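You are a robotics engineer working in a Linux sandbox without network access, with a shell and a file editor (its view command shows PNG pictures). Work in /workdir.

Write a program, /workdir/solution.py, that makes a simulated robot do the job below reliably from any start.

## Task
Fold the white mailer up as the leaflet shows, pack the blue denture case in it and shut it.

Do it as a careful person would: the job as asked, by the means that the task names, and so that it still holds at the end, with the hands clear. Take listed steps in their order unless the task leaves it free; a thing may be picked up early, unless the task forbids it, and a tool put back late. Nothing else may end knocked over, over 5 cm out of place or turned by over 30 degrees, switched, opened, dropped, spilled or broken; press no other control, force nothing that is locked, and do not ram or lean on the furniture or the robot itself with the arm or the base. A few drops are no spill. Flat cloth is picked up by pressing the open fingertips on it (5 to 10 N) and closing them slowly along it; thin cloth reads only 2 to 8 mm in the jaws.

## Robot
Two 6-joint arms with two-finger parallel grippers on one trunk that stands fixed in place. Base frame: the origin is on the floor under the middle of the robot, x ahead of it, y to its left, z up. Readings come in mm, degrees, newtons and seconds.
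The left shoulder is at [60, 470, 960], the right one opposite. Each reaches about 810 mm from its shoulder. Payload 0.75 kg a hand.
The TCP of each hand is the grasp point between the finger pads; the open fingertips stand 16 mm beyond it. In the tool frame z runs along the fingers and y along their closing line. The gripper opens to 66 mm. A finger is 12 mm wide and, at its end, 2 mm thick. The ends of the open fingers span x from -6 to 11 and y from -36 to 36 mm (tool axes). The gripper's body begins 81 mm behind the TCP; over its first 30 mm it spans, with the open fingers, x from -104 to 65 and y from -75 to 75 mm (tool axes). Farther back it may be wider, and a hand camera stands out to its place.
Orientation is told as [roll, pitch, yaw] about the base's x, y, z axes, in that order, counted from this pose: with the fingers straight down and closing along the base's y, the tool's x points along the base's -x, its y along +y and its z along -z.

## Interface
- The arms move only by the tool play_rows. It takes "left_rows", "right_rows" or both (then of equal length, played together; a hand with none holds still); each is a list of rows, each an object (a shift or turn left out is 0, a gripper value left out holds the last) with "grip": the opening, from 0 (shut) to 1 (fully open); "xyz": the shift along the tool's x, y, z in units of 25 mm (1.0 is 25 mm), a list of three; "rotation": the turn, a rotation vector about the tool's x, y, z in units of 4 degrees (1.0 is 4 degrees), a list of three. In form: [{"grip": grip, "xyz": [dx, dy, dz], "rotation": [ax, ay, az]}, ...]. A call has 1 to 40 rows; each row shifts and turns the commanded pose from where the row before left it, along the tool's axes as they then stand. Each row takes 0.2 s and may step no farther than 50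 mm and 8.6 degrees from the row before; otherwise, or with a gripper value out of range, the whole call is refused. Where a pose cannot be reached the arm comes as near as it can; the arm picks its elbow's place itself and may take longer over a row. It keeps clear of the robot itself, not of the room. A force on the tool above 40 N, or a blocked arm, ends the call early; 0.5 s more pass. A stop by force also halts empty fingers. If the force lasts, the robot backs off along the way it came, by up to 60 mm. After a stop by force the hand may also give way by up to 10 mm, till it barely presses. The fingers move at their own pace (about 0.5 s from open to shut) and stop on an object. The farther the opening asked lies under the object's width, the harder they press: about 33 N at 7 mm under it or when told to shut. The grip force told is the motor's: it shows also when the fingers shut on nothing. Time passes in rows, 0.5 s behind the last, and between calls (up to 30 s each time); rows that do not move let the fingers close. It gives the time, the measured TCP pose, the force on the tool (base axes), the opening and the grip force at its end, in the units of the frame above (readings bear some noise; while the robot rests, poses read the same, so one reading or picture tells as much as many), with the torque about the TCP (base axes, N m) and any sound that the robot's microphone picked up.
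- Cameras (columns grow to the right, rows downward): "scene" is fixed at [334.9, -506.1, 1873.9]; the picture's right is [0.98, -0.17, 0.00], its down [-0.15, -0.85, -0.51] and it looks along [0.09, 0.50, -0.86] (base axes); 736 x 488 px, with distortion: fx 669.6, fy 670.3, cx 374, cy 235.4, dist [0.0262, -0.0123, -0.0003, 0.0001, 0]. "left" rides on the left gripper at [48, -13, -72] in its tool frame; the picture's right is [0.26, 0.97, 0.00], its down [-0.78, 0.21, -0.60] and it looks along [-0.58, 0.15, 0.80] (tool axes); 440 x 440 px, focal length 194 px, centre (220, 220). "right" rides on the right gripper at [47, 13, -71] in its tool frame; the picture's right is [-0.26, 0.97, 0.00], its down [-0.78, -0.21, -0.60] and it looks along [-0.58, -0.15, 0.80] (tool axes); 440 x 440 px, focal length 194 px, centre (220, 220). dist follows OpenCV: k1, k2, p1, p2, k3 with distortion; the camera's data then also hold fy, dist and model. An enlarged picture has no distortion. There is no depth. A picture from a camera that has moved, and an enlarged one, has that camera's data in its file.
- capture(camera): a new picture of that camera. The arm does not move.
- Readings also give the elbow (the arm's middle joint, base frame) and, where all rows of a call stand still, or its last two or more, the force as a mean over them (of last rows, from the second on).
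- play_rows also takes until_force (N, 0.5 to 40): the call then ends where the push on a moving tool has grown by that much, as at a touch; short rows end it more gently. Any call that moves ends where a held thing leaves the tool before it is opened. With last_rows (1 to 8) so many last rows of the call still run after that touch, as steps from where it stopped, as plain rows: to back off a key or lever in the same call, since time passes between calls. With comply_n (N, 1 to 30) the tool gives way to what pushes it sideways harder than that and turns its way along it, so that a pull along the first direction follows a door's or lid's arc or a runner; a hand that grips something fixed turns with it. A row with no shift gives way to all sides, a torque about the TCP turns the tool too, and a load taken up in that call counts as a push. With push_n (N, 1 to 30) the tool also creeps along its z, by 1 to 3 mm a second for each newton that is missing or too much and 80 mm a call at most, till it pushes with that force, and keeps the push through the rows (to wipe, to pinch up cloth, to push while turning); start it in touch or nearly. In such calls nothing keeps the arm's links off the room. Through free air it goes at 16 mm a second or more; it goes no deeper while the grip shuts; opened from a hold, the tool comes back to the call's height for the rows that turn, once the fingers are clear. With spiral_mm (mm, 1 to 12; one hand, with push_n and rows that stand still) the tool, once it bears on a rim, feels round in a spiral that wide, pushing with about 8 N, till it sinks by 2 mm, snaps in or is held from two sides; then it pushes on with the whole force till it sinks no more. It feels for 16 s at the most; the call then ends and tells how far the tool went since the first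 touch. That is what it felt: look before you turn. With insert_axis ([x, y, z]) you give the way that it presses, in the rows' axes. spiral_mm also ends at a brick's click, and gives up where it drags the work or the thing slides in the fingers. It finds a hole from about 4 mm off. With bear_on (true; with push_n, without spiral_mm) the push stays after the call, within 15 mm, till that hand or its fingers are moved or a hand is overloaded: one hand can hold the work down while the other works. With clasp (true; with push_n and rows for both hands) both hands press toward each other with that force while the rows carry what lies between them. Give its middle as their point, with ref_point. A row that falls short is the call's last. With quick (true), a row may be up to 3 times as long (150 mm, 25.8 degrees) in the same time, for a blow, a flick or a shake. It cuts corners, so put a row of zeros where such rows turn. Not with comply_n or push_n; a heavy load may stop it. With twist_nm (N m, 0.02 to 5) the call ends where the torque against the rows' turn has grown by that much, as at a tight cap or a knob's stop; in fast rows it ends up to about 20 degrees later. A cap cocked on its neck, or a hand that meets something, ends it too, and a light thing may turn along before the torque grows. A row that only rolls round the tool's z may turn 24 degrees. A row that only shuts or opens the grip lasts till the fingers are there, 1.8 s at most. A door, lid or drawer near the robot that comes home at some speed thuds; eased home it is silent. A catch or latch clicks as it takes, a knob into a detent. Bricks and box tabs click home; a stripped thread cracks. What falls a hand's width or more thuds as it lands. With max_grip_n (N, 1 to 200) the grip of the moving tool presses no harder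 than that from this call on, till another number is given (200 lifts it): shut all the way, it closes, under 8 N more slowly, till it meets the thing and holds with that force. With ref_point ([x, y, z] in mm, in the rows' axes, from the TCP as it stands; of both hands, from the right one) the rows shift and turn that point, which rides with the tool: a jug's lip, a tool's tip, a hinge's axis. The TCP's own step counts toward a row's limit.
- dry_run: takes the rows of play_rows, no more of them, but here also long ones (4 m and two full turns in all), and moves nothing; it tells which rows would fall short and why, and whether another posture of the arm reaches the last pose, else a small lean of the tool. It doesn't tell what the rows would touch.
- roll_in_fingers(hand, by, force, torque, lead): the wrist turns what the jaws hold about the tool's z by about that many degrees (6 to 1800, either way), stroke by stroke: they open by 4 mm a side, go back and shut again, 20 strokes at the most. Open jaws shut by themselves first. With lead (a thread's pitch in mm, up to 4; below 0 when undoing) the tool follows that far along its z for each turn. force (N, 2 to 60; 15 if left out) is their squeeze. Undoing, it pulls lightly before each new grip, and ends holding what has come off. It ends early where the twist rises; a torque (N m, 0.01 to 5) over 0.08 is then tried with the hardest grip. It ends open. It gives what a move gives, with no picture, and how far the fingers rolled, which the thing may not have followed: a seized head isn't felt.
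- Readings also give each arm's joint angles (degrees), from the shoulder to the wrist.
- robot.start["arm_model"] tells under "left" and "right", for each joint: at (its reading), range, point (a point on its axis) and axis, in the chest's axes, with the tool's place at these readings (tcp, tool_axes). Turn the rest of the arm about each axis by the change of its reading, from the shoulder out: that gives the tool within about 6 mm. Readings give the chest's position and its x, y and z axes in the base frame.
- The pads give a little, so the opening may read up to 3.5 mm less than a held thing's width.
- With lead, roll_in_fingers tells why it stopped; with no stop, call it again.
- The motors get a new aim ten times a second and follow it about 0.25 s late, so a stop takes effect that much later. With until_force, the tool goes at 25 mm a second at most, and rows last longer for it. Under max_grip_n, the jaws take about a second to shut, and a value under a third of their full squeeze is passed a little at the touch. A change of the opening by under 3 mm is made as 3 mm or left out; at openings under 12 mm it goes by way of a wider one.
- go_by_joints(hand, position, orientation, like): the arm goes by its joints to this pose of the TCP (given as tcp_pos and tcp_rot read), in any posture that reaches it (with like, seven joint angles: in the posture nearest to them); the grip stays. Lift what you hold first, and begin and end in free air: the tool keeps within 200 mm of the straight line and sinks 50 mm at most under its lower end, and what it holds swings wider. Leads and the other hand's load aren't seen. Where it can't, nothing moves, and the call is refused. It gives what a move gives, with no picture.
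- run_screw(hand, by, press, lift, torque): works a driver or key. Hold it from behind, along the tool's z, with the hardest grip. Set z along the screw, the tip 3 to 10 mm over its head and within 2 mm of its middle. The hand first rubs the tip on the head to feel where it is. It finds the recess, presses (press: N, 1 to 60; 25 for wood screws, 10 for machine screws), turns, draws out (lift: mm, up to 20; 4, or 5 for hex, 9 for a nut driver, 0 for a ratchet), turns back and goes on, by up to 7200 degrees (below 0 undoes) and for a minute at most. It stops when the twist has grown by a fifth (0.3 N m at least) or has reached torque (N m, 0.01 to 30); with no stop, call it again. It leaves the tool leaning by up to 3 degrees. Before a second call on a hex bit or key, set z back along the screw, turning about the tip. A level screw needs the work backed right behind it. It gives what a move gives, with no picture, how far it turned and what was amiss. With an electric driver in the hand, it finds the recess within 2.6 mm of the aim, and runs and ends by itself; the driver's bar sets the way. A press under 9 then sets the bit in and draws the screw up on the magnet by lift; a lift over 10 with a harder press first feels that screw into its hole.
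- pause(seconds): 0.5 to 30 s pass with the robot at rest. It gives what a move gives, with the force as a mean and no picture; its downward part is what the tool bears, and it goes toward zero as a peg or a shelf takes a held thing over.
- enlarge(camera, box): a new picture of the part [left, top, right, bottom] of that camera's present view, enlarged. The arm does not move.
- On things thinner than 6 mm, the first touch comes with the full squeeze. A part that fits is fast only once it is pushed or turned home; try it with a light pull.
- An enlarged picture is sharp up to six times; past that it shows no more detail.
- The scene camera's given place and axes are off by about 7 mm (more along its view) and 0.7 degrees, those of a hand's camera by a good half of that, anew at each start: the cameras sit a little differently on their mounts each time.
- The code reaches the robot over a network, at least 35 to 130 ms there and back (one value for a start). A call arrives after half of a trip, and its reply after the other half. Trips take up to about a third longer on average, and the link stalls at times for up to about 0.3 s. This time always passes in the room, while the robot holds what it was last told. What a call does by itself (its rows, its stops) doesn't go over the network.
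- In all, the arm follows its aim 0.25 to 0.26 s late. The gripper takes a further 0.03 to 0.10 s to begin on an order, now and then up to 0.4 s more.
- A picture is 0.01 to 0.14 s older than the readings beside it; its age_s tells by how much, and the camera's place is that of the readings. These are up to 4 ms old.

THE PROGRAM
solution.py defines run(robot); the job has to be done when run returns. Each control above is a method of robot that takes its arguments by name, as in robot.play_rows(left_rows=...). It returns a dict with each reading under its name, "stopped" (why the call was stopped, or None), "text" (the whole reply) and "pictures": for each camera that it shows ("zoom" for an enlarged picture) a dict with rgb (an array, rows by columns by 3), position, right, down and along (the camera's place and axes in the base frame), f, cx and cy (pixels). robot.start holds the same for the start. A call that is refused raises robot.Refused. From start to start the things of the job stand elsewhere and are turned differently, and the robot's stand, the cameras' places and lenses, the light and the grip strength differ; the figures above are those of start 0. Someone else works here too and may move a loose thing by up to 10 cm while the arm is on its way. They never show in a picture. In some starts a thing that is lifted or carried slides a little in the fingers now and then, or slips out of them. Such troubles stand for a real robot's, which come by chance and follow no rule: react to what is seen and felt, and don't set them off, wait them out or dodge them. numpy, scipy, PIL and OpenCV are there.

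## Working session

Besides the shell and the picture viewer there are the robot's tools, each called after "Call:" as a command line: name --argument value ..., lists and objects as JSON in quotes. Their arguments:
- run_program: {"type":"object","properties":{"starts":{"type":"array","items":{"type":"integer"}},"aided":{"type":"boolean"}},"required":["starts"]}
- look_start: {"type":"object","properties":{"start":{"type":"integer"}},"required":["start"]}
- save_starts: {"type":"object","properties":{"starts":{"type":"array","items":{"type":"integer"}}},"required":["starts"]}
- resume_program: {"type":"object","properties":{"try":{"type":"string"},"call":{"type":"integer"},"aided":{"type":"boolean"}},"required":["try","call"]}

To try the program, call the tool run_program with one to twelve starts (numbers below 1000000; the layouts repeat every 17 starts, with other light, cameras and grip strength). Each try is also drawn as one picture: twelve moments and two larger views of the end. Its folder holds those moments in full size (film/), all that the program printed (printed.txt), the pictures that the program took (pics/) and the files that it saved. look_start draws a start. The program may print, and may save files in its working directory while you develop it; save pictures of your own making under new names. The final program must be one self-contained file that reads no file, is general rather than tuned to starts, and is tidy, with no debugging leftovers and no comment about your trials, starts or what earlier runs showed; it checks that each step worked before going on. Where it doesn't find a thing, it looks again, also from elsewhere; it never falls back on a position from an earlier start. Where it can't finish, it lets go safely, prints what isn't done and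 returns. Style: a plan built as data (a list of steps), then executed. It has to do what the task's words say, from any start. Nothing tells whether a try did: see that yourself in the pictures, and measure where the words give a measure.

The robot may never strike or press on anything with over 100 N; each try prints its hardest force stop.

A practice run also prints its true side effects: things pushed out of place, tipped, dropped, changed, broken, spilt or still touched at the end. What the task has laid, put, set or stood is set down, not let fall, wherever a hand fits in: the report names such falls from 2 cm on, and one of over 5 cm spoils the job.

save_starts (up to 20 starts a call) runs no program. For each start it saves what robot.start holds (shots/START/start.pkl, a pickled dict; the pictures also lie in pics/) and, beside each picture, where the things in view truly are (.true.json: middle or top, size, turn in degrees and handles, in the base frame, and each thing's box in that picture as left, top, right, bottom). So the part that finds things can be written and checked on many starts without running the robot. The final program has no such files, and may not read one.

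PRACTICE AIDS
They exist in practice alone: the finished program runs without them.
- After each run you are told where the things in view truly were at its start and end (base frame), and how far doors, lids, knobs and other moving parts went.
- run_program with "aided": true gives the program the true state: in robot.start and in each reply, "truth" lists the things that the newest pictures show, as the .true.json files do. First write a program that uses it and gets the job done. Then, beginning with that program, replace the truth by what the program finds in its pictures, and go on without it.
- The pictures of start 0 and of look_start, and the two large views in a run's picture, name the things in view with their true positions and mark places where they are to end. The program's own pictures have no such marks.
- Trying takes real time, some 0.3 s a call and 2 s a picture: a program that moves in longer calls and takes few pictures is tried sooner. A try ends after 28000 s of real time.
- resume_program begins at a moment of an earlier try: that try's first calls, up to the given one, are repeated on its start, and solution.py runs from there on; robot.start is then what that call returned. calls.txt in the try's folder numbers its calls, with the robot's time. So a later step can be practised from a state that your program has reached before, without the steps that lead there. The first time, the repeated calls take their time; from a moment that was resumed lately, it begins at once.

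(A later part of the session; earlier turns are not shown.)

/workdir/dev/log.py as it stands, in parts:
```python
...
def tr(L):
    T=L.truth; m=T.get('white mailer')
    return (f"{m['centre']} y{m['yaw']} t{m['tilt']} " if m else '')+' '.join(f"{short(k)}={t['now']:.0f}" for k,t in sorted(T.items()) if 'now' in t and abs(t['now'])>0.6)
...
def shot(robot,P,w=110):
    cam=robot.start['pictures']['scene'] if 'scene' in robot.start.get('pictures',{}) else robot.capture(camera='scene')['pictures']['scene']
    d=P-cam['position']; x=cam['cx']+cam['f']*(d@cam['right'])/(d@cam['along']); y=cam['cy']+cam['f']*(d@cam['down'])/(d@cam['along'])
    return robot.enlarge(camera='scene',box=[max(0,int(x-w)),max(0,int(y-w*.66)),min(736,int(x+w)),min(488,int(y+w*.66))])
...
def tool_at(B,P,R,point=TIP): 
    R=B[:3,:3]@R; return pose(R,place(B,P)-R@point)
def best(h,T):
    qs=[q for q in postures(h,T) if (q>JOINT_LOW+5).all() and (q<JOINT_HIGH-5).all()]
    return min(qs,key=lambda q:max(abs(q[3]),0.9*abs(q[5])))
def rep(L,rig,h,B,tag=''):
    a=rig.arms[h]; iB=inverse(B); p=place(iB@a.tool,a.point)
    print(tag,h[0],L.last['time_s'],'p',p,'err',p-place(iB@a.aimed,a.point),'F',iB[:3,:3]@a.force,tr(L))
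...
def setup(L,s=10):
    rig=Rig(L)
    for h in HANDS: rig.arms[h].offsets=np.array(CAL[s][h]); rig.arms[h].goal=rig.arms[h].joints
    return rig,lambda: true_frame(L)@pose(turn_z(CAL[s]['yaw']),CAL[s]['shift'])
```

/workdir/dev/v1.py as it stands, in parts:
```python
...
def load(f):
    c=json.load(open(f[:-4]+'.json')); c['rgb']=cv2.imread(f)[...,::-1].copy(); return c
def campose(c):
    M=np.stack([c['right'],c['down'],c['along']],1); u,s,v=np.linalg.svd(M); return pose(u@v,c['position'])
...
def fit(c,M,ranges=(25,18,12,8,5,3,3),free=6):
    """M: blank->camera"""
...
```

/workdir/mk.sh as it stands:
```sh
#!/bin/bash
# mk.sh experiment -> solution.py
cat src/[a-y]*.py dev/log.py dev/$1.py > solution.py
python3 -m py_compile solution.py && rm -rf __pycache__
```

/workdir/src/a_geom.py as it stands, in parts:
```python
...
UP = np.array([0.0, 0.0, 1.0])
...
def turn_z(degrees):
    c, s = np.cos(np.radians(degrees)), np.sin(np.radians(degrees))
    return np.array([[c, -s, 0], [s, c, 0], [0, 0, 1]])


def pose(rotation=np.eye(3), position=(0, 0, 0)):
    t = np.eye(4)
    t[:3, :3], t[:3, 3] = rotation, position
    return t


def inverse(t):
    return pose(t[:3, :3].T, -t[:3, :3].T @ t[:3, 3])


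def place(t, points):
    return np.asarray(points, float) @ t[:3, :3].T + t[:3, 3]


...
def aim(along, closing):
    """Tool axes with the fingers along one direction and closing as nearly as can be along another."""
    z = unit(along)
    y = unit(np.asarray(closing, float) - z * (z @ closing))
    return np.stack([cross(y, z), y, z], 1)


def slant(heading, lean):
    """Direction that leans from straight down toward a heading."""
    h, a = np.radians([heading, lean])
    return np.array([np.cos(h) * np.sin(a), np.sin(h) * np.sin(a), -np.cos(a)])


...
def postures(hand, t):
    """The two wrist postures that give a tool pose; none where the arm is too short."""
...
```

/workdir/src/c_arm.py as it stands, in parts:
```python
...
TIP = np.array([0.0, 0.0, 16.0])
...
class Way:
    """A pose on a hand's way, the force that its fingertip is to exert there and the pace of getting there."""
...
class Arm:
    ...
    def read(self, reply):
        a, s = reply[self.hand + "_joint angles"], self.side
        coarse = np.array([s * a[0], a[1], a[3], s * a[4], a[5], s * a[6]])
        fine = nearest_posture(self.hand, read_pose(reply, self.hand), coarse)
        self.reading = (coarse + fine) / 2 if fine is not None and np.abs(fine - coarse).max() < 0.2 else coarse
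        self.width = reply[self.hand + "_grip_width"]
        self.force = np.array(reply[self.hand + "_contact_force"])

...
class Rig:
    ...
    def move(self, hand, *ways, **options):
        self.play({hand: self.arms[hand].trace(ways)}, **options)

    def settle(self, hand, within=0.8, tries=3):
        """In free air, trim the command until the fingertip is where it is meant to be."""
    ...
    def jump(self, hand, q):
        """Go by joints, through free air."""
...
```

View /workdir/pics/t.png

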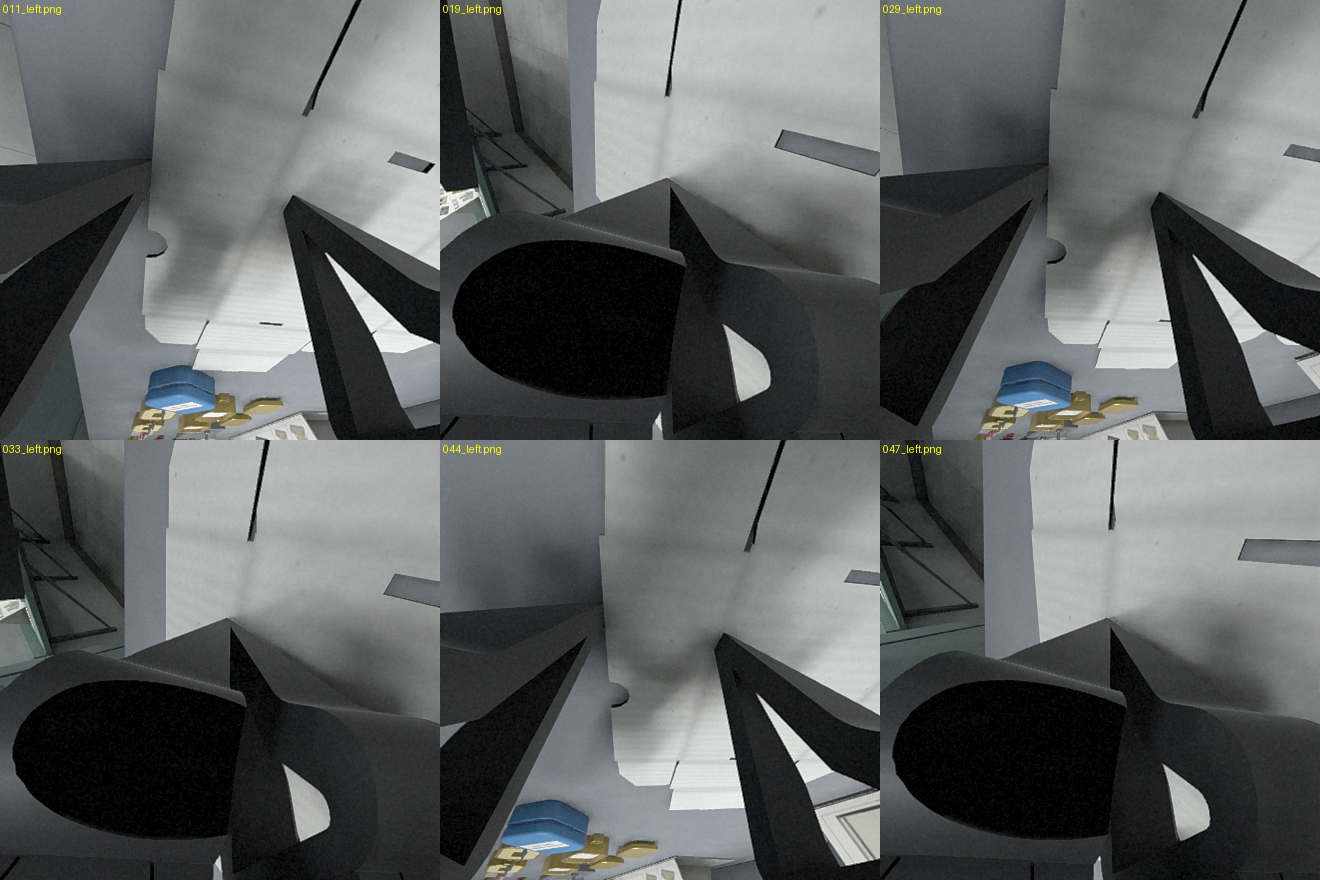

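```bash
cd /workdir && cat dev/maps.py | head -40; python3 - <<'E'
exec(open('/workdir/dev/v1.py').read().split("if __name__")[0])
c=load('/workdir/shots/10/pics/000_scene.png'); C=campose(c); B=pose(turn_z(-40),(429,57,740))
M,info=fit(c,inverse(C)@B,ranges=(8,5,3,2,2),free=3); 
Ci=inverse(M)
g=c['rgb'].astype(float).mean(2)
for u in (260,300,500,560,700):
    v=330+np.argmin(np.diff(g[330:356,u-3:u+4].mean(1)))+1
    d=Ci[:3,:3]@[(u-c['cx'])/c['f'],(v-c['cy'])/c['fy'],1]; print(u,v,Ci[:3,3]-d*Ci[2,3]/d[2])
E
```

```text
import pickle,numpy as np,cv2
def proj(cam,P):
    d=P-np.array(cam['position']); z=d@np.array(cam['along']); x=d@np.array(cam['right'])/z;y=d@np.array(cam['down'])/z
    if 'dist' in cam:
        k=cam['dist']; r2=x*x+y*y; g=1+k[0]*r2+k[1]*r2*r2; x=x*g;y=y*g
    return np.stack([cam['cx']+cam['f']*x,cam['cy']+cam.get('fy',cam['f'])*y],-1)
tiles=[]
s=0.3
for i in range(17):
    cam=pickle.load(open(f'shots/{i}/start.pkl','rb'))['pictures']['scene']
    Y,X=np.meshgrid(np.arange(700,-500,-1/s),np.arange(950,-50,-1/s))
    P=np.stack([X,Y,X*0+740],-1); q=proj(cam,P).astype(np.float32)
    o=cv2.remap(cam['rgb'][...,::-1].copy(),q[...,0],q[...,1],cv2.INTER_LINEAR)
    o=(255*(o/255.)**0.7).astype(np.uint8)
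    f=lambda x,y:(int((700-y)*s),int((950-x)*s))
    for y in(470,-470): cv2.circle(o,f(60,y),4,(0,0,255),-1); cv2.circle(o,f(60,y),int(600*s),(0,0,255),1)
    for x in range(0,901,200):
        for y in range(-400,601,200): cv2.circle(o,f(x,y),1,(0,255,0),-1)
    cv2.putText(o,str(i),(5,20),0,.7,(0,255,255),2)
    tiles.append(o)
    if i in (0,2,6):
        pass
tiles+= [tiles[0]*0]*3
cv2.imwrite('pics/t.png',np.vstack([np.hstack(tiles[4*r:4*r+4]) for r in range(5)]))
def back(cam,u,v,z):
    d=np.array(cam['along'])+np.array(cam['right'])*(u-cam['cx'])/cam['f']+np.array(cam['down'])*(v-cam['cy'])/cam['f']
    p=np.array(cam['position']);return p+d*(z-p[2])/d[2]
for i,pts in ((2,[(225,68),(207,480)]),(6,[(184,12),(208,480)]),(12,[(157,128),(355,480)]),(13,[(1018-736,60),(1023-736,480)])):
    cam=pickle.load(open(f'shots/{i}/start.pkl','rb'))['pictures']['scene']
    for z in(833,): print(i,z,[np.round(back(cam,*p,z)) for p in pts])
for i in range(17):
    d=pickle.load(open(f'shots/{i}/start.pkl','rb'));c=d['pictures']['scene']
    print(i,c['position'],round(c['f']),c['rgb'].shape[:2],d['left_tcp_pos'],d['right_tcp_pos'],d['chest position'][2],d['left_tcp_rot'])
260 339 [-179.57 -137.97    0.  ]
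300 340 [-107.4  -144.59    0.  ]
500 344 [ 252.85 -175.81    0.  ]
560 345 [ 360.77 -184.81    0.  ]
700 349 [ 611.73 -208.69    0.  ]
```

```bash
cd /workdir && cat > dev/e8.py <<'E'
def main(L):
    rig,box=setup(L); B=box(); R_,L_=rig.arms['right'],rig.arms['left']
    Rh=aim(slant(-20,8),(0,1,0))
    rig.jump('right',np.array([0,-10,110,0,70,0.]))
    rig.jump('left',best('left',tool_at(B,(0,40,90),Rh)))
    rig.move('left',Way(tool_at(B,(0,30,10),Rh),opening=40)); rig.settle('left'); rep(L,rig,'left',B,'hover')
    rig.move('left',Way(tool_at(B,(0,30,3),Rh),pace=5),Way(tool_at(B,(0,30,3),Rh),push=-4*UP)); rep(L,rig,'left',B,'hold')
    rig.move('left',Way(tool_at(B,(-6,-50,3),Rh),push=-4*UP+B[:3,:3]@[0,-2,0],pace=10)); rep(L,rig,'left',B,'dragged')
    B=box(); p=place(inverse(B)@L_.tool,TIP); 
    rig.move('left',Way(tool_at(B,(*p[:2],20),Rh)),Way(tool_at(B,(-40,10,20),Rh)),Way(tool_at(B,(-40,10,3),Rh),pace=6),Way(tool_at(B,(-40,10,3),Rh),push=-10*UP)); rep(L,rig,'left',B,'hold')
    R_.point=P=np.array([0,-33,16.]); B=box()
    R=aim(slant(90,45),(0,1,1)); x=40
    rig.jump('right',best('right',tool_at(B,(x,-120,80),R,P)))
    rig.move('right',Way(tool_at(B,(x,-120,-18),R,P))); rig.settle('right'); rep(L,rig,'right',B,'below')
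    def at(a,r=44,off=1.5): 
        d=np.array([0,-np.cos(np.radians(a)),np.sin(np.radians(a))]); n=np.array([0,-d[2],d[1]])
        return Way(tool_at(B,np.array([x,-51.5,1.45])+r*d+off*n,R,P),pace=10)
    rig.move('right',at(-17,46)); rep(L,rig,'right',B,'under')
    cur=-17; back=-15
    for top in (10,20,30,45,60,90,110,125):
        rig.move('right',*[at(a) for a in np.arange(cur+10,top,10)],at(top)); rep(L,rig,'right',B,f'arc {top}')
        if top==60: L.capture(camera='right')
        cur=max(-8,top-60)
        rig.move('right',*[at(a) for a in np.arange(top-10,cur,-10)],at(cur)); rep(L,rig,'right',B,f'  back {cur}')
        L.pause(seconds=3); print('      ',tr(L))
    rig.move('right',at(cur,70),Way(tool_at(B,(x,-140,90),R,P)))
    for t in (2,10,30): L.pause(seconds=t); print(tr(L))
    shot(L,B[:3,3])
E
./mk.sh e8
```

```text
(no output)
```

Call:
run_program --starts '[10]' --aided true

```text
start 10: the program ran to its end; ended at 120 s after 45 calls; force stops 0; side effects: lab box is still touched; picture: runs/017_start10/film.png
truly, at the start (base frame, mm): white mailer middle [429.0, 57.0, 741.0], turned -40.0 degrees; blue denture case middle [570.0, -127.0, 754.0], turned 92.0 degrees; white mailer inside top [431.0, 60.0, 743.0], turned -40.0 degrees; white mailer left back ear middle [404.0, 178.0, 741.0], turned to 0.0 degrees (shut 90.0, open 0.0); white mailer left wall top middle [325.0, 144.0, 741.0], turned to 0.0 degrees (shut 90.0, open 0.0); white mailer left outer wall middle [348.0, 125.0, 741.0], turned to -0.0 degrees (shut 90.0, open 0.0); white mailer left inner wall middle [303.0, 163.0, 741.0], turned to 0.0 degrees (shut 90.0, open 0.0); white mailer left lid wing middle [463.0, 231.0, 741.0], turned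 to 0.0 degrees (shut 90.0, open 0.0); white mailer back wall middle [479.0, 117.0, 741.0], turned to -0.0 degrees (shut 90.0, open 0.0); white mailer left front ear middle [305.0, 61.0, 741.0], turned to -0.0 degrees (shut 90.0, open 0.0); white mailer lid middle [528.0, 175.0, 741.0], turned to -0.0 degrees (shut 90.0, open 0.0); white mailer front wall middle [379.0, -2.0, 741.0], turned to 0.0 degrees (shut 90.0, open 0.0); white mailer tuck flap middle [575.0, 231.0, 741.0], turned to -0.0 degrees (shut 90.0, open 0.0); white mailer right front ear middle [454.0, -64.0, 741.0], turned to -0.0 degrees (shut 90.0, open 0.0); white mailer right back ear middle [552.0, 53.0, 741.0], turned to 0.0 degrees (shut 90.0, open 0.0); white mailer right lid wing middle [594.0, 120.0, 741.0], turned to 0.0 degrees (shut 90.0, open 0.0)
truly, at the end (base frame, mm): white mailer middle [389.0, 7.0, 741.0], turned -30.0 degrees; blue denture case middle [574.0, -136.0, 754.0], turned 101.0 degrees; white mailer inside top [391.0, 11.0, 743.0], turned -30.0 degrees; white mailer left outer wall middle [298.0, 60.0, 742.0], turned to 0.4 degrees (shut 90.0, open 0.0); white mailer back wall middle [428.0, 75.0, 741.0], turned to 0.0 degrees (shut 90.0, open 0.0); white mailer left back ear middle [344.0, 123.0, 742.0], turned to 0.1 degrees (shut 90.0, open 0.0); white mailer left wall top middle [273.0, 76.0, 742.0], turned to -0.0 degrees (shut 90.0, open 0.0); white mailer front wall middle [352.0, -56.0, 756.0], turned to 32.9 degrees (shut 90.0, open 0.0); white mailer left front ear middle [268.0, -6.0, 755.0], turned to 0.0 degrees (shut 90.0, open 0.0); white mailer left inner wall middle [248.0, 90.0, 742.0], turned to -0.0 degrees (shut 90.0, open 0.0); white mailer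 right outer wall middle [480.0, -46.0, 742.0], turned to 0.1 degrees (shut 90.0, open 0.0); white mailer lid middle [467.0, 141.0, 741.0], turned to -0.0 degrees (shut 90.0, open 0.0); white mailer left lid wing middle [393.0, 185.0, 742.0], turned to 0.0 degrees (shut 90.0, open 0.0); white mailer right front ear middle [436.0, -104.0, 755.0], turned to 0.0 degrees (shut 90.0, open 0.0); white mailer right back ear middle [512.0, 24.0, 742.0], turned to 0.1 degrees (shut 90.0, open 0.0); white mailer right wall top middle [505.0, -61.0, 742.0], turned to 0.0 degrees (shut 90.0, open 0.0)
truly, parts that move: white mailer left back ear turns from 90 (shut) to 0 (open) degrees: 0 at the start, 0 to 0.1 on the way, 0.1 at the end; white mailer left wall top turns from 90 (shut) to 0 (open) degrees: 0 at the start, 0 to 0 on the way, -0 at the end; white mailer left outer wall turns from 90 (shut) to 0 (open) degrees: -0 at the start, -0 to 0.6 on the way, 0.4 at the end; white mailer left inner wall turns from 90 (shut) to 0 (open) degrees: 0 at the start, 0 to 0 on the way, -0 at the end; white mailer left lid wing turns from 90 (shut) to 0 (open) degrees: 0 at the start, 0 to 0 on the way, 0 at the end; white mailer back wall turns from 90 (shut) to 0 (open) degrees: -0 at the start, -0 to 2.7 on the way, 0 at the end; white mailer left front ear turns from 90 (shut) to 0 (open) degrees: -0 at the start, -0 to -0 on the way, 0 at the end; white mailer lid turns from 90 (shut) to 0 (open) degrees: -0 at the start, -0 to -0 on the way, -0 at the end
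0 t0 
below r 18.4 p [  39.4 -117.9  -16. ] err [-0.6  2.1  2. ] F [ 0.2  3.3 -4. ] [380.0, 4.0, 741.0] y-36.0 t0 
under r 19.5 p [ 39.3 -96.7 -12.3] err [-0.7 -1.7  1.1] F [-0.4 -2.6  2.8] [380.0, 4.0, 741.0] y-36.0 t0 
arc 10 r 20.7 p [ 40.6 -95.4   5.2] err [ 0.6 -0.3 -2.4] F [ 0.   4.4 -7.4] [380.0, 4.0, 743.0] y-36.0 t2 bw=2 fw=9
  back -8 r 21.7 p [ 40.1 -96.4  -4. ] err [ 0.1 -1.5  2.2] F [ 0.8 -3.   2.6] [380.0, 4.0, 741.0] y-36.0 t0 fw=4
       [380.0, 4.0, 741.0] y-36.0 t0 fw=4
arc 20 r 26.4 p [ 38.4 -95.7  11. ] err [-1.6 -2.4 -4.1] F [ 0.5 -1.4 -6. ] [380.0, 4.0, 744.0] y-36.0 t3 bw=2 fw=13
  back -8 r 27.5 p [ 38.5 -96.2  -6.3] err [-1.5 -1.3 -0.1] F [ 0.5 -2.2  1. ] [380.0, 4.0, 741.0] y-36.0 t0 fw=1
       [381.0, 4.0, 741.0] y-36.0 t0 fw=1
arc 30 r 32.6 p [ 38.3 -96.5  13.7] err [-1.7 -6.2 -8.4] F [ 0.8 -0.8 -7.8] [381.0, 4.0, 744.0] y-36.0 t3 bw=3 fw=14
  back -8 r 33.9 p [ 39.6 -94.9  -6. ] err [-0.4 -0.1  0.2] F [ 1.7 -3.   1.6] [381.0, 4.0, 741.0] y-36.0 t0 fw=2
       [381.0, 4.0, 741.0] y-36.0 t0 fw=2
arc 45 r 39.2 p [ 39.3 -93.8  20.1] err [ -0.7 -10.1 -11.4] F [ 1.5 -5.8 -6.4] [382.0, 4.0, 744.0] y-35.0 t3 bw=3 fw=21
  back -8 r 41.2 p [ 40.3 -94.5  -5.1] err [0.3 0.3 1. ] F [-0.2 -2.4  2.4] [382.0, 5.0, 741.0] y-35.0 t0 fw=8
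       [382.0, 5.0, 741.0] y-35.0 t0 fw=8
arc 60 r 46.7 p [ 42.1 -84.   30.4] err [ 2.1 -9.2 -8.4] F [ 2.1 -5.9 -3.9] [384.0, 5.0, 744.0] y-34.0 t2 bw=2 fw=35
  back 0 r 48.6 p [ 41.2 -95.1  -0.4] err [ 1.2  0.4 -0.3] F [-0.4 -2.5  1.9] [384.0, 5.0, 741.0] y-34.0 t0 fw=15
       [384.0, 5.0, 741.0] y-34.0 t0 fw=15
arc 90 r 54.5 p [ 43.  -57.2  43.3] err [ 3.  -4.2 -2.1] F [ 1.  -6.9  2. ] [389.0, 8.0, 742.0] y-30.0 t0 fw=71
  back 30 r 56.2 p [ 41.7 -88.8  24.7] err [1.7 1.5 2.6] F [0.1 1.4 1.9] [389.0, 8.0, 741.0] y-30.0 t0 fw=33
       [389.0, 8.0, 741.0] y-30.0 t0 fw=33
arc 110 r 62.0 p [ 38.9 -38.6  44.9] err [-1.1 -0.8  1.6] F [-0.5 -3.8  1.8] [389.0, 8.0, 741.0] y-30.0 t0 fw=33
  back 50 r 63.7 p [ 39.9 -79.   37.7] err [-0.1  1.9  3.5] F [-1.1  2.9 -2.7] [389.0, 8.0, 741.0] y-30.0 t0 fw=33
       [389.0, 8.0, 741.0] y-30.0 t0 fw=33
arc 125 r 69.4 p [ 40.7 -30.4  38.1] err [ 0.7 -3.  -0.2] F [ 1.3 -6.3  2.1] [389.0, 8.0, 741.0] y-30.0 t0 fw=33
  back 65 r 71.2 p [ 39.3 -70.2  43. ] err [-0.7  1.2  2.3] F [ 1.1  4.1 -2.5] [389.0, 8.0, 741.0] y-30.0 t0 fw=33
       [389.0, 8.0, 741.0] y-30.0 t0 fw=33
[389.0, 8.0, 741.0] y-30.0 t0 fw=33
[389.0, 8.0, 741.0] y-30.0 t0 fw=33
[389.0, 7.0, 741.0] y-30.0 t0 fw=33
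```

```bash
cd /workdir && head -8 runs/017_start10/printed.txt; cat > dev/e9.py <<'E'
def main(L):
    rig,box=setup(L); B=box(); R_,L_=rig.arms['right'],rig.arms['left']
    Rh=aim(slant(-20,8),(0,1,0))
    rig.jump('right',np.array([0,-10,110,0,70,0.]))
    rig.jump('left',best('left',tool_at(B,(0,40,90),Rh)))
    rig.move('left',Way(tool_at(B,(0,25,10),Rh),opening=40)); rig.settle('left')
    rig.move('left',Way(tool_at(B,(0,25,3),Rh),pace=5),Way(tool_at(B,(0,25,3),Rh),push=-4*UP))
    rig.move('left',Way(tool_at(B,(-25,-50,3),Rh),push=-4*UP+B[:3,:3]@[0,-2,0],pace=10)); rep(L,rig,'left',B,'dragged')
    B=box(); p=place(inverse(B)@L_.tool,TIP); R2=aim(slant(-90,0),(1,0,0))
    if not postures('left',tool_at(B,(0,30,20),R2)): print('no')
    rig.move('left',Way(tool_at(B,(*p[:2],40),Rh)),Way(tool_at(B,(0,30,40),R2),opening=66),Way(tool_at(B,(0,30,8),R2))); rig.settle('left')
    rig.move('left',Way(tool_at(B,(0,30,3),R2),pace=6),Way(tool_at(B,(0,30,3),R2),push=-20*UP)); rep(L,rig,'left',B,'hold')
    R_.point=P=np.array([0,-33,16.]); B=box()
    R=aim(slant(90,55),(0,1,1)); x=0
    rig.jump('right',best('right',tool_at(B,(x,-140,80),R,P)))
    rig.move('right',Way(tool_at(B,(x,-125,-18),R,P))); rig.settle('right'); rep(L,rig,'right',B,'below')
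    def at(a,r=34,off=1.5): 
        d=np.array([0,-np.cos(np.radians(a)),np.sin(np.radians(a))]); n=np.array([0,-d[2],d[1]])
        return Way(tool_at(B,np.array([x,-51.5,1.45])+r*d+off*n,R,P),pace=10)
    rig.move('right',at(-22,38)); rep(L,rig,'right',B,'under')
    rig.move('right',at(0),at(10),at(20),at(30),Way(at(30).tool,opening=66)); rep(L,rig,'right',B,'30')
    L.capture(camera='right'); shot(L,B[:3,3])
    cur=30
    for top in (60,90,110,130,150,170):
        rig.move('right',*[at(a) for a in np.arange(cur+10,top,10)],at(top)); rep(L,rig,'right',B,f'arc {top}')
        if top==110: shot(L,B[:3,3])
        cur=max(10,top-85)
        rig.move('right',*[at(a) for a in np.arange(top-10,cur,-10)],at(cur)); rep(L,rig,'right',B,f'  back {cur}')
    for t in (2,10): L.pause(seconds=t); print(tr(L))
    shot(L,B[:3,3])
E
./mk.sh e9
```

```text
hover l 6.7 p [-0.6 29.   9.2] err [-0.6 -1.  -0.8] F [ 3.7 -1.1 -1.9] [429.0, 57.0, 741.0] y-40.0 t0 
hold l 7.8 p [-0.9 29.7  5.4] err [-0.9 -0.3  2.4] F [-5.   0.8 10.3] [429.0, 57.0, 742.0] y-40.0 t0 
dragged l 10.2 p [ -8.3 -55.8   5.6] err [-2.3 -5.8  2.6] F [-4.4  3.1  7.6] [381.0, 4.0, 741.0] y-36.0 t0 
hold l 12.2 p [-38.9  11.6   5.1] err [1.1 1.6 2.1] F [-3.7  2.5 17.2] [380.0, 4.0, 741.0] y-36.0 t0 
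below r 18.4 p [  39.4 -117.9  -16. ] err [-0.6  2.1  2. ] F [ 0.2  3.3 -4. ] [380.0, 4.0, 741.0] y-36.0 t0 
under r 19.5 p [ 39.3 -96.7 -12.3] err [-0.7 -1.7  1.1] F [-0.4 -2.6  2.8] [380.0, 4.0, 741.0] y-36.0 t0 
arc 10 r 20.7 p [ 40.6 -95.4   5.2] err [ 0.6 -0.3 -2.4] F [ 0.   4.4 -7.4] [380.0, 4.0, 743.0] y-36.0 t2 bw=2 fw=9
  back -8 r 21.7 p [ 40.1 -96.4  -4. ] err [ 0.1 -1.5  2.2] F [ 0.8 -3.   2.6] [380.0, 4.0, 741.0] y-36.0 t0 fw=4
```

Call:
run_program --starts '[10]' --aided true

```text
start 10: the program crashed; ended at 46 s after 30 calls; force stops 0; side effects: lab box is still touched; picture: runs/018_start10/film.png
truly, at the start (base frame, mm): white mailer middle [429.0, 57.0, 741.0], turned -40.0 degrees; blue denture case middle [570.0, -127.0, 754.0], turned 92.0 degrees; white mailer inside top [431.0, 60.0, 743.0], turned -40.0 degrees; white mailer left back ear middle [404.0, 178.0, 741.0], turned to 0.0 degrees (shut 90.0, open 0.0); white mailer left wall top middle [325.0, 144.0, 741.0], turned to 0.0 degrees (shut 90.0, open 0.0); white mailer left outer wall middle [348.0, 125.0, 741.0], turned to -0.0 degrees (shut 90.0, open 0.0); white mailer left inner wall middle [303.0, 163.0, 741.0], turned to 0.0 degrees (shut 90.0, open 0.0); white mailer left lid wing middle [463.0, 231.0, 741.0], turned to 0.0 degrees (shut 90.0, open 0.0); white mailer back wall middle [479.0, 117.0, 741.0], turned to -0.0 degrees (shut 90.0, open 0.0); white mailer left front ear middle [305.0, 61.0, 741.0], turned to -0.0 degrees (shut 90.0, open 0.0); white mailer lid middle [528.0, 175.0, 741.0], turned to -0.0 degrees (shut 90.0, open 0.0); white mailer front wall middle [379.0, -2.0, 741.0], turned to 0.0 degrees (shut 90.0, open 0.0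); white mailer tuck flap middle [575.0, 231.0, 741.0], turned to -0.0 degrees (shut 90.0, open 0.0); white mailer right front ear middle [454.0, -64.0, 741.0], turned to -0.0 degrees (shut 90.0, open 0.0); white mailer right back ear middle [552.0, 53.0, 741.0], turned to 0.0 degrees (shut 90.0, open 0.0); white mailer right lid wing middle [594.0, 120.0, 741.0], turned to 0.0 degrees (shut 90.0, open 0.0)
truly, at the end (base frame, mm): white mailer middle [405.0, 45.0, 741.0], turned -33.0 degrees; blue denture case middle [570.0, -129.0, 754.0], turned 94.0 degrees; white mailer inside top [407.0, 48.0, 743.0], turned -33.0 degrees; white mailer front wall middle [363.0, -20.0, 746.0], turned to 10.3 degrees (shut 90.0, open 0.0); white mailer back wall middle [448.0, 111.0, 742.0], turned to 0.0 degrees (shut 90.0, open 0.0); white mailer left front ear middle [282.0, 34.0, 746.0], turned to 0.0 degrees (shut 90.0, open 0.0); white mailer left back ear middle [365.0, 162.0, 742.0], turned to 0.1 degrees (shut 90.0, open 0.0); white mailer left outer wall middle [317.0, 102.0, 742.0], turned to 0.2 degrees (shut 90.0, open 0.0); white mailer right back ear middle [528.0, 57.0, 742.0], turned to 0.1 degrees (shut 90.0, open 0.0); white mailer right outer wall middle [493.0, -12.0, 742.0], turned to 0.2 degrees (shut 90.0, open 0.0); white mailer right front ear middle [446.0, -72.0, 746.0], turned to 0.0 degrees (shut 90.0, open 0.0); white mailer lid middle [489.0, 175.0, 742.0], turned to -0.0 degrees (shut 90.0, open 0.0); white mailer left wall top middle [292.0, 118.0, 742.0], turned to 0.0 degrees (shut 90.0, open 0.0); white mailer right wall top middle [518.0, -28.0, 742.0], turned to -0.0 degrees (shut 90.0, open 0.0); white mailer left lid wing middle [417.0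, 222.0, 742.0], turned to 0.0 degrees (shut 90.0, open 0.0); white mailer right lid wing middle [562.0, 129.0, 742.0], turned to 0.0 degrees (shut 90.0, open 0.0)
truly, parts that move: white mailer left back ear turns from 90 (shut) to 0 (open) degrees: 0 at the start, 0 to 0.1 on the way, 0.1 at the end; white mailer left wall top turns from 90 (shut) to 0 (open) degrees: 0 at the start, 0 to 0 on the way, 0 at the end; white mailer left outer wall turns from 90 (shut) to 0 (open) degrees: -0 at the start, -0 to 0.4 on the way, 0.2 at the end; white mailer left inner wall turns from 90 (shut) to 0 (open) degrees: 0 at the start, 0 to 0 on the way, 0 at the end; white mailer left lid wing turns from 90 (shut) to 0 (open) degrees: 0 at the start, 0 to 0 on the way, 0 at the end; white mailer back wall turns from 90 (shut) to 0 (open) degrees: -0 at the start, -0 to 1.4 on the way, 0 at the end; white mailer left front ear turns from 90 (shut) to 0 (open) degrees: -0 at the start, -0 to -0 on the way, 0 at the end; white mailer lid turns from 90 (shut) to 0 (open) degrees: -0 at the start, -0 to -0 on the way, -0 at the end
dragged l 10.1 p [-27.5 -60.5   5.8] err [ -2.5 -10.5   2.8] F [5.1 0.5 1.6] [374.0, 19.0, 741.0] y-37.0 t0 
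hold l 18.0 p [-1.  30.   3.2] err [-1.  -0.   0.2] F [ 4.7 -1.  25. ] [373.0, 19.0, 741.0] y-37.0 t0 
below r 22.7 p [  -0.4 -124.7  -18.6] err [-0.4  0.3 -0.6] F [-0.9 -1.8  1.1] [373.0, 19.0, 741.0] y-37.0 t0 
under r 24.2 p [ -0.1 -89.  -14.8] err [-0.1 -2.8 -0.6] F [  0.8 -15.5  11. ] [373.0, 19.0, 741.0] y-37.0 t0 
30 r 26.0 p [  0.  -87.9   6.5] err [  0.   -6.2 -10.7] F [ 0.2 -2.9 -6.9] [373.0, 19.0, 742.0] y-37.0 t0 fw=16
arc 60 r 27.3 p [  1.1 -83.3  12.6] err [  1.1 -13.5 -17.5] F [ -0.2 -10.3  -8.4] [374.0, 20.0, 742.0] y-36.0 t1 bw=1 fw=23
  back 10 r 28.9 p [  1.1 -85.    4. ] err [ 1.1  0.2 -1.8] F [ 0.8 -0.3  2.1] [374.0, 20.0, 741.0] y-36.0 t0 fw=15
arc 90 r 31.0 p [  6.4 -71.5  14.5] err [  6.4 -18.5 -21. ] F [  4.  -19.4  -5.3] [386.0, 29.0, 743.0] y-36.0 t1 bw=1 fw=23
  back 10 r 33.2 p [  1.7 -82.7   7.2] err [1.7 2.5 1.3] F [0.5 1.8 1.4] [386.0, 29.0, 741.0] y-36.0 t0 fw=12
arc 110 r 35.7 p [  5.3 -60.   15.5] err [  5.3 -18.7 -18.4] F [  2.3 -23.3  -0.1] [397.0, 38.0, 742.0] y-34.0 t0 fw=27
  back 25 r 38.2 p [  0.4 -79.1  16.1] err [0.4 3.8 1.6] F [-1.   0.7  1.4] [396.0, 38.0, 741.0] y-35.0 t0 fw=10
arc 130 r 40.9 p [  2.9 -46.8  11.9] err [  2.9 -16.  -16.5] F [  1.8 -26.8   1.5] [404.0, 44.0, 741.0] y-33.0 t0 fw=10
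  back 45 r 43.3 p [  1.1 -73.3  25.5] err [1.1 3.3 1.1] F [0.4 0.1 2.2] [401.0, 41.0, 741.0] y-34.0 t0 fw=10
   >> 30 ['right hand out of reach, approached as far as the arm can: row 10 (row 10: the arm would meet the other arm; short by 6.0 mm and 1.0 degrees)']
Traceback (most recent call last):
  File "solution.py", line 448, in run
    try: main(L)
         ~~~~^^^
  File "solution.py", line 487, in main
    rig.move('right',*[at(a) for a in np.arange(cur+10,top,10)],at(top)); rep(L,rig,'right',B,f'arc {top}')
    ~~~~~~~~^^^^^^^^^^^^^^^^^^^^^^^^^^^^^^^^^^^^^^^^^^^^^^^^^^^^^^^^^^^^
  File "solution.py", line 392, in move
    self.play({hand: self.arms[hand].trace(ways)}, **options)
    ~~~~~~~~~^^^^^^^^^^^^^^^^^^^^^^^^^^^^^^^^^^^^^^^^^^^^^^^^
  File "solution.py", line 389, in play
    raise Failure("an arm was stopped on its way")
<run_path>.Failure: an arm was stopped on its way
```

```bash
cd /workdir && cat > dev/e9.py <<'E'
def main(L):
    rig,box=setup(L); B=box(); R_,L_=rig.arms['right'],rig.arms['left']
    Rh=aim(slant(-20,8),(0,1,0))
    rig.jump('right',np.array([0,-10,110,0,70,0.]))
    rig.jump('left',best('left',tool_at(B,(0,40,90),Rh)))
    rig.move('left',Way(tool_at(B,(0,25,10),Rh),opening=40)); rig.settle('left')
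    rig.move('left',Way(tool_at(B,(0,25,3),Rh),pace=5),Way(tool_at(B,(0,25,3),Rh),push=-4*UP))
    rig.move('left',Way(tool_at(B,(-25,-55,3),Rh),push=-4*UP+B[:3,:3]@[0,-2,0],pace=10)); rep(L,rig,'left',B,'dragged')
    B=box(); p=place(inverse(B)@L_.tool,TIP); R2=aim(slant(-20,15),(0,1,0))
    rig.move('left',Way(tool_at(B,(*p[:2],30),Rh)),Way(tool_at(B,(20,25,30),R2),opening=30),Way(tool_at(B,(20,25,10),R2))); rig.settle('left')
    rig.move('left',Way(tool_at(B,(20,25,5),R2),pace=6),Way(tool_at(B,(20,25,5),R2),push=-22*UP)); rep(L,rig,'left',B,'hold')
    R_.point=P=np.array([0,-33,16.]); B=box()
    lean=55; R=aim(slant(90,lean),(0,1,1)); x=25; s=16
    rig.jump('right',best('right',tool_at(B,(x,-140,80),R,P)))
    rig.move('right',Way(tool_at(B,(x,-125,-18),R,P))); rig.settle('right'); rep(L,rig,'right',B,'below')
    def at(a,f=0): 
        d=np.array([0,-np.cos(np.radians(a)),np.sin(np.radians(a))]); n=np.array([0,-d[2],d[1]]); k=s*(a<90-lean)
        return Way(tool_at(B,np.array([x,-51.5,1.45])+(53.7-s+k)*d+1.5*n,R,P-[0,0,k]),pace=10,push=-f*B[:3,:3]@n)
    rig.move('right',at(-4)); rep(L,rig,'right',B,'under')
    cur=0
    for top in (30,60,90,110,130,150,170):
        rig.move('right',*[at(a,3) for a in np.arange(cur+10,top,10)],at(top,3)); rep(L,rig,'right',B,f'arc {top}')
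        if top==110: shot(L,B[:3,3])
        cur=max(0,top*0.3)
        rig.move('right',*[at(a) for a in np.arange(top-10,cur,-10)],at(cur)); rep(L,rig,'right',B,f'  back {cur}')
    for t in (2,10): L.pause(seconds=t); print(tr(L))
    shot(L,B[:3,3])
E
./mk.sh e9
```

```text
(no output)
```

Call:
run_program --starts '[10]' --aided true

```text
start 10: the program ran to its end; ended at 66 s after 35 calls; force stops 0; side effects: lab box is still touched; picture: runs/019_start10/film.png
truly, at the start (base frame, mm): white mailer middle [429.0, 57.0, 741.0], turned -40.0 degrees; blue denture case middle [570.0, -127.0, 754.0], turned 92.0 degrees; white mailer inside top [431.0, 60.0, 743.0], turned -40.0 degrees; white mailer left back ear middle [404.0, 178.0, 741.0], turned to 0.0 degrees (shut 90.0, open 0.0); white mailer left wall top middle [325.0, 144.0, 741.0], turned to 0.0 degrees (shut 90.0, open 0.0); white mailer left outer wall middle [348.0, 125.0, 741.0], turned to -0.0 degrees (shut 90.0, open 0.0); white mailer left inner wall middle [303.0, 163.0, 741.0], turned to 0.0 degrees (shut 90.0, open 0.0); white mailer left lid wing middle [463.0, 231.0, 741.0], turned to 0.0 degrees (shut 90.0, open 0.0); white mailer back wall middle [479.0, 117.0, 741.0], turned to -0.0 degrees (shut 90.0, open 0.0); white mailer left front ear middle [305.0, 61.0, 741.0], turned to -0.0 degrees (shut 90.0, open 0.0); white mailer lid middle [528.0, 175.0, 741.0], turned to -0.0 degrees (shut 90.0, open 0.0); white mailer front wall middle [379.0, -2.0, 741.0], turned to 0.0 degrees (shut 90.0, open 0.0); white mailer tuck flap middle [575.0, 231.0, 741.0], turned to -0.0 degrees (shut 90.0, open 0.0); white mailer right front ear middle [454.0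, -64.0, 741.0], turned to -0.0 degrees (shut 90.0, open 0.0); white mailer right back ear middle [552.0, 53.0, 741.0], turned to 0.0 degrees (shut 90.0, open 0.0); white mailer right lid wing middle [594.0, 120.0, 741.0], turned to 0.0 degrees (shut 90.0, open 0.0)
truly, at the end (base frame, mm): white mailer middle [372.0, 19.0, 741.0], turned -33.0 degrees; blue denture case middle [571.0, -131.0, 754.0], turned 96.0 degrees; white mailer inside top [375.0, 22.0, 743.0], turned -33.0 degrees; white mailer front wall middle [340.0, -31.0, 766.0], turned to 71.5 degrees (shut 90.0, open 0.0); white mailer back wall middle [415.0, 84.0, 742.0], turned to 0.0 degrees (shut 90.0, open 0.0); white mailer right outer wall middle [460.0, -39.0, 742.0], turned to 0.1 degrees (shut 90.0, open 0.0); white mailer right front ear middle [421.0, -85.0, 765.0], turned to -1.6 degrees (shut 90.0, open 0.0); white mailer right back ear middle [496.0, 30.0, 742.0], turned to 0.5 degrees (shut 90.0, open 0.0); white mailer left front ear middle [258.0, 22.0, 765.0], turned to -1.6 degrees (shut 90.0, open 0.0); white mailer left back ear middle [333.0, 136.0, 742.0], turned to 0.2 degrees (shut 90.0, open 0.0); white mailer left outer wall middle [285.0, 76.0, 742.0], turned to 0.1 degrees (shut 90.0, open 0.0); white mailer right wall top middle [485.0, -55.0, 742.0], turned to 0.0 degrees (shut 90.0, open 0.0); white mailer lid middle [457.0, 148.0, 742.0], turned to -0.0 degrees (shut 90.0, open 0.0); white mailer right lid wing middle [529.0, 101.0, 742.0], turned to 0.0 degrees (shut 90.0, open 0.0); white mailer right inner wall middle [509.0, -71.0, 742.0], turned to 0.0 degrees (shut 90.0, open 0.0); white mailer left wall top middle [260.0, 93.0, 742.0], turned to 0.0 degrees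 (shut 90.0, open 0.0)
truly, parts that move: white mailer left back ear turns from 90 (shut) to 0 (open) degrees: 0 at the start, 0 to 0.2 on the way, 0.2 at the end; white mailer left wall top turns from 90 (shut) to 0 (open) degrees: 0 at the start, 0 to 0 on the way, 0 at the end; white mailer left outer wall turns from 90 (shut) to 0 (open) degrees: -0 at the start, -0 to 1.1 on the way, 0.1 at the end; white mailer left inner wall turns from 90 (shut) to 0 (open) degrees: 0 at the start, 0 to 0 on the way, -0 at the end; white mailer left lid wing turns from 90 (shut) to 0 (open) degrees: 0 at the start, 0 to 0 on the way, 0 at the end; white mailer back wall turns from 90 (shut) to 0 (open) degrees: -0 at the start, -0 to 4.7 on the way, 0 at the end; white mailer left front ear turns from 90 (shut) to 0 (open) degrees: -0 at the start, -10.3 to -0 on the way, -1.6 at the end; white mailer lid turns from 90 (shut) to 0 (open) degrees: -0 at the start, -0.1 to -0 on the way, -0 at the end
dragged l 8.8 p [-24.2 -64.6   5.7] err [ 0.8 -9.6  2.7] F [3.5 0.6 3.7] [365.0, 10.0, 742.0] y-37.0 t0 
hold l 13.6 p [19.8 25.3  6.7] err [-0.2  0.3  1.7] F [ 7.6 -2.5 23. ] [363.0, 9.0, 741.0] y-37.0 t0 
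below r 19.9 p [  25.3 -122.8  -15.8] err [0.3 2.2 2.2] F [-0.   2.9 -3.2] [363.0, 9.0, 741.0] y-37.0 t0 
under r 21.3 p [ 25.7 -90.5 -10.5] err [0.7 1.4 2.5] F [-0.3 -2.6  2.1] [363.0, 9.0, 741.0] y-37.0 t0 
arc 30 r 22.7 p [ 25.9 -85.5  16.8] err [ 0.9  0.1 -1. ] F [ 0.4 -1.4 -7.7] [363.0, 9.0, 746.0] y-37.0 t5 bw=5 fw=14 low=1 row=1
  back 9.0 r 23.8 p [ 26.4 -91.7  -0.4] err [ 1.4 -0.1  0.5] F [-0.4  1.8  0.3] [363.0, 9.0, 742.0] y-37.0 t0 fw=6 low=1 row=1
arc 60 r 25.6 p [ 25.8 -76.7  27.2] err [ 0.8 -5.1 -6.1] F [-0.  -8.5 -5.9] [363.0, 10.0, 746.0] y-37.0 t5 bw=5 fw=32 low=1 row=1
  back 18.0 r 27.1 p [ 25.2 -88.6   8.9] err [0.2 1.3 1.5] F [0.4 1.2 0.8] [363.0, 10.0, 742.0] y-37.0 t0 fw=18 low=1 row=1
arc 90 r 29.3 p [ 27.4 -61.8  31.8] err [ 2.4 -8.8 -7.4] F [  0.9 -19.2   1. ] [369.0, 15.0, 746.0] y-36.0 t5 bw=5 fw=47 low=1 row=1
  back 27.0 r 31.3 p [ 26.1 -85.5  17.4] err [1.1 1.4 2.1] F [1.  0.8 1.1] [368.0, 15.0, 741.0] y-36.0 t0 fw=25 low=1 row=1
arc 110 r 33.6 p [ 30.3 -43.9  34.5] err [ 5.3 -3.8 -2.9] F [  0.8 -13.8   3.5] [369.0, 15.0, 741.0] y-35.0 t0 fw=90 low=1 row=1
  back 33.0 r 35.9 p [ 25.2 -82.2  22.9] err [0.2 2.1 2.7] F [0.1 1.2 1.8] [369.0, 15.0, 741.0] y-35.0 t0 fw=44 low=1 row=1
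arc 130 r 38.4 p [ 34.  -31.   30.1] err [ 9.  -2.6 -1.2] F [  1.2 -12.6   5.9] [369.0, 15.0, 741.0] y-35.0 t0 fw=114 low=1 row=1
  back 39.0 r 41.0 p [ 24.  -80.4  26.8] err [-1.   1.3  2.8] F [-0.1  1.6  2.3] [369.0, 15.0, 741.0] y-35.0 t0 fw=56 low=1 row=1
arc 150 r 44.0 p [ 36.7 -21.6  27.2] err [11.7 -2.   5.6] F [  4.3 -23.5  14.3] [371.0, 17.0, 741.0] y-34.0 t0 fw=126
  back 45.0 r 46.7 p [ 24.  -77.   29.7] err [-1.   2.3  2.6] F [-0.6  2.   1.9] [371.0, 17.0, 741.0] y-34.0 t0 fw=64
arc 170 r 49.9 p [ 39.1 -13.1  21.7] err [14.1  1.6 12.3] F [  5.5 -27.7  23.2] [372.0, 19.0, 741.0] y-33.0 t0 fw=141 lfe=-10 rfe=-10
  back 51.0 r 52.9 p [ 22.6 -74.5  32.5] err [-2.4  1.9  2.7] F [0.1 1.4 2.2] [372.0, 19.0, 741.0] y-33.0 t0 fw=72 lfe=-2 rfe=-2
[372.0, 19.0, 741.0] y-33.0 t0 fw=72 lfe=-2 rfe=-2
[372.0, 19.0, 741.0] y-33.0 t0 fw=72 lfe=-2 rfe=-2
```

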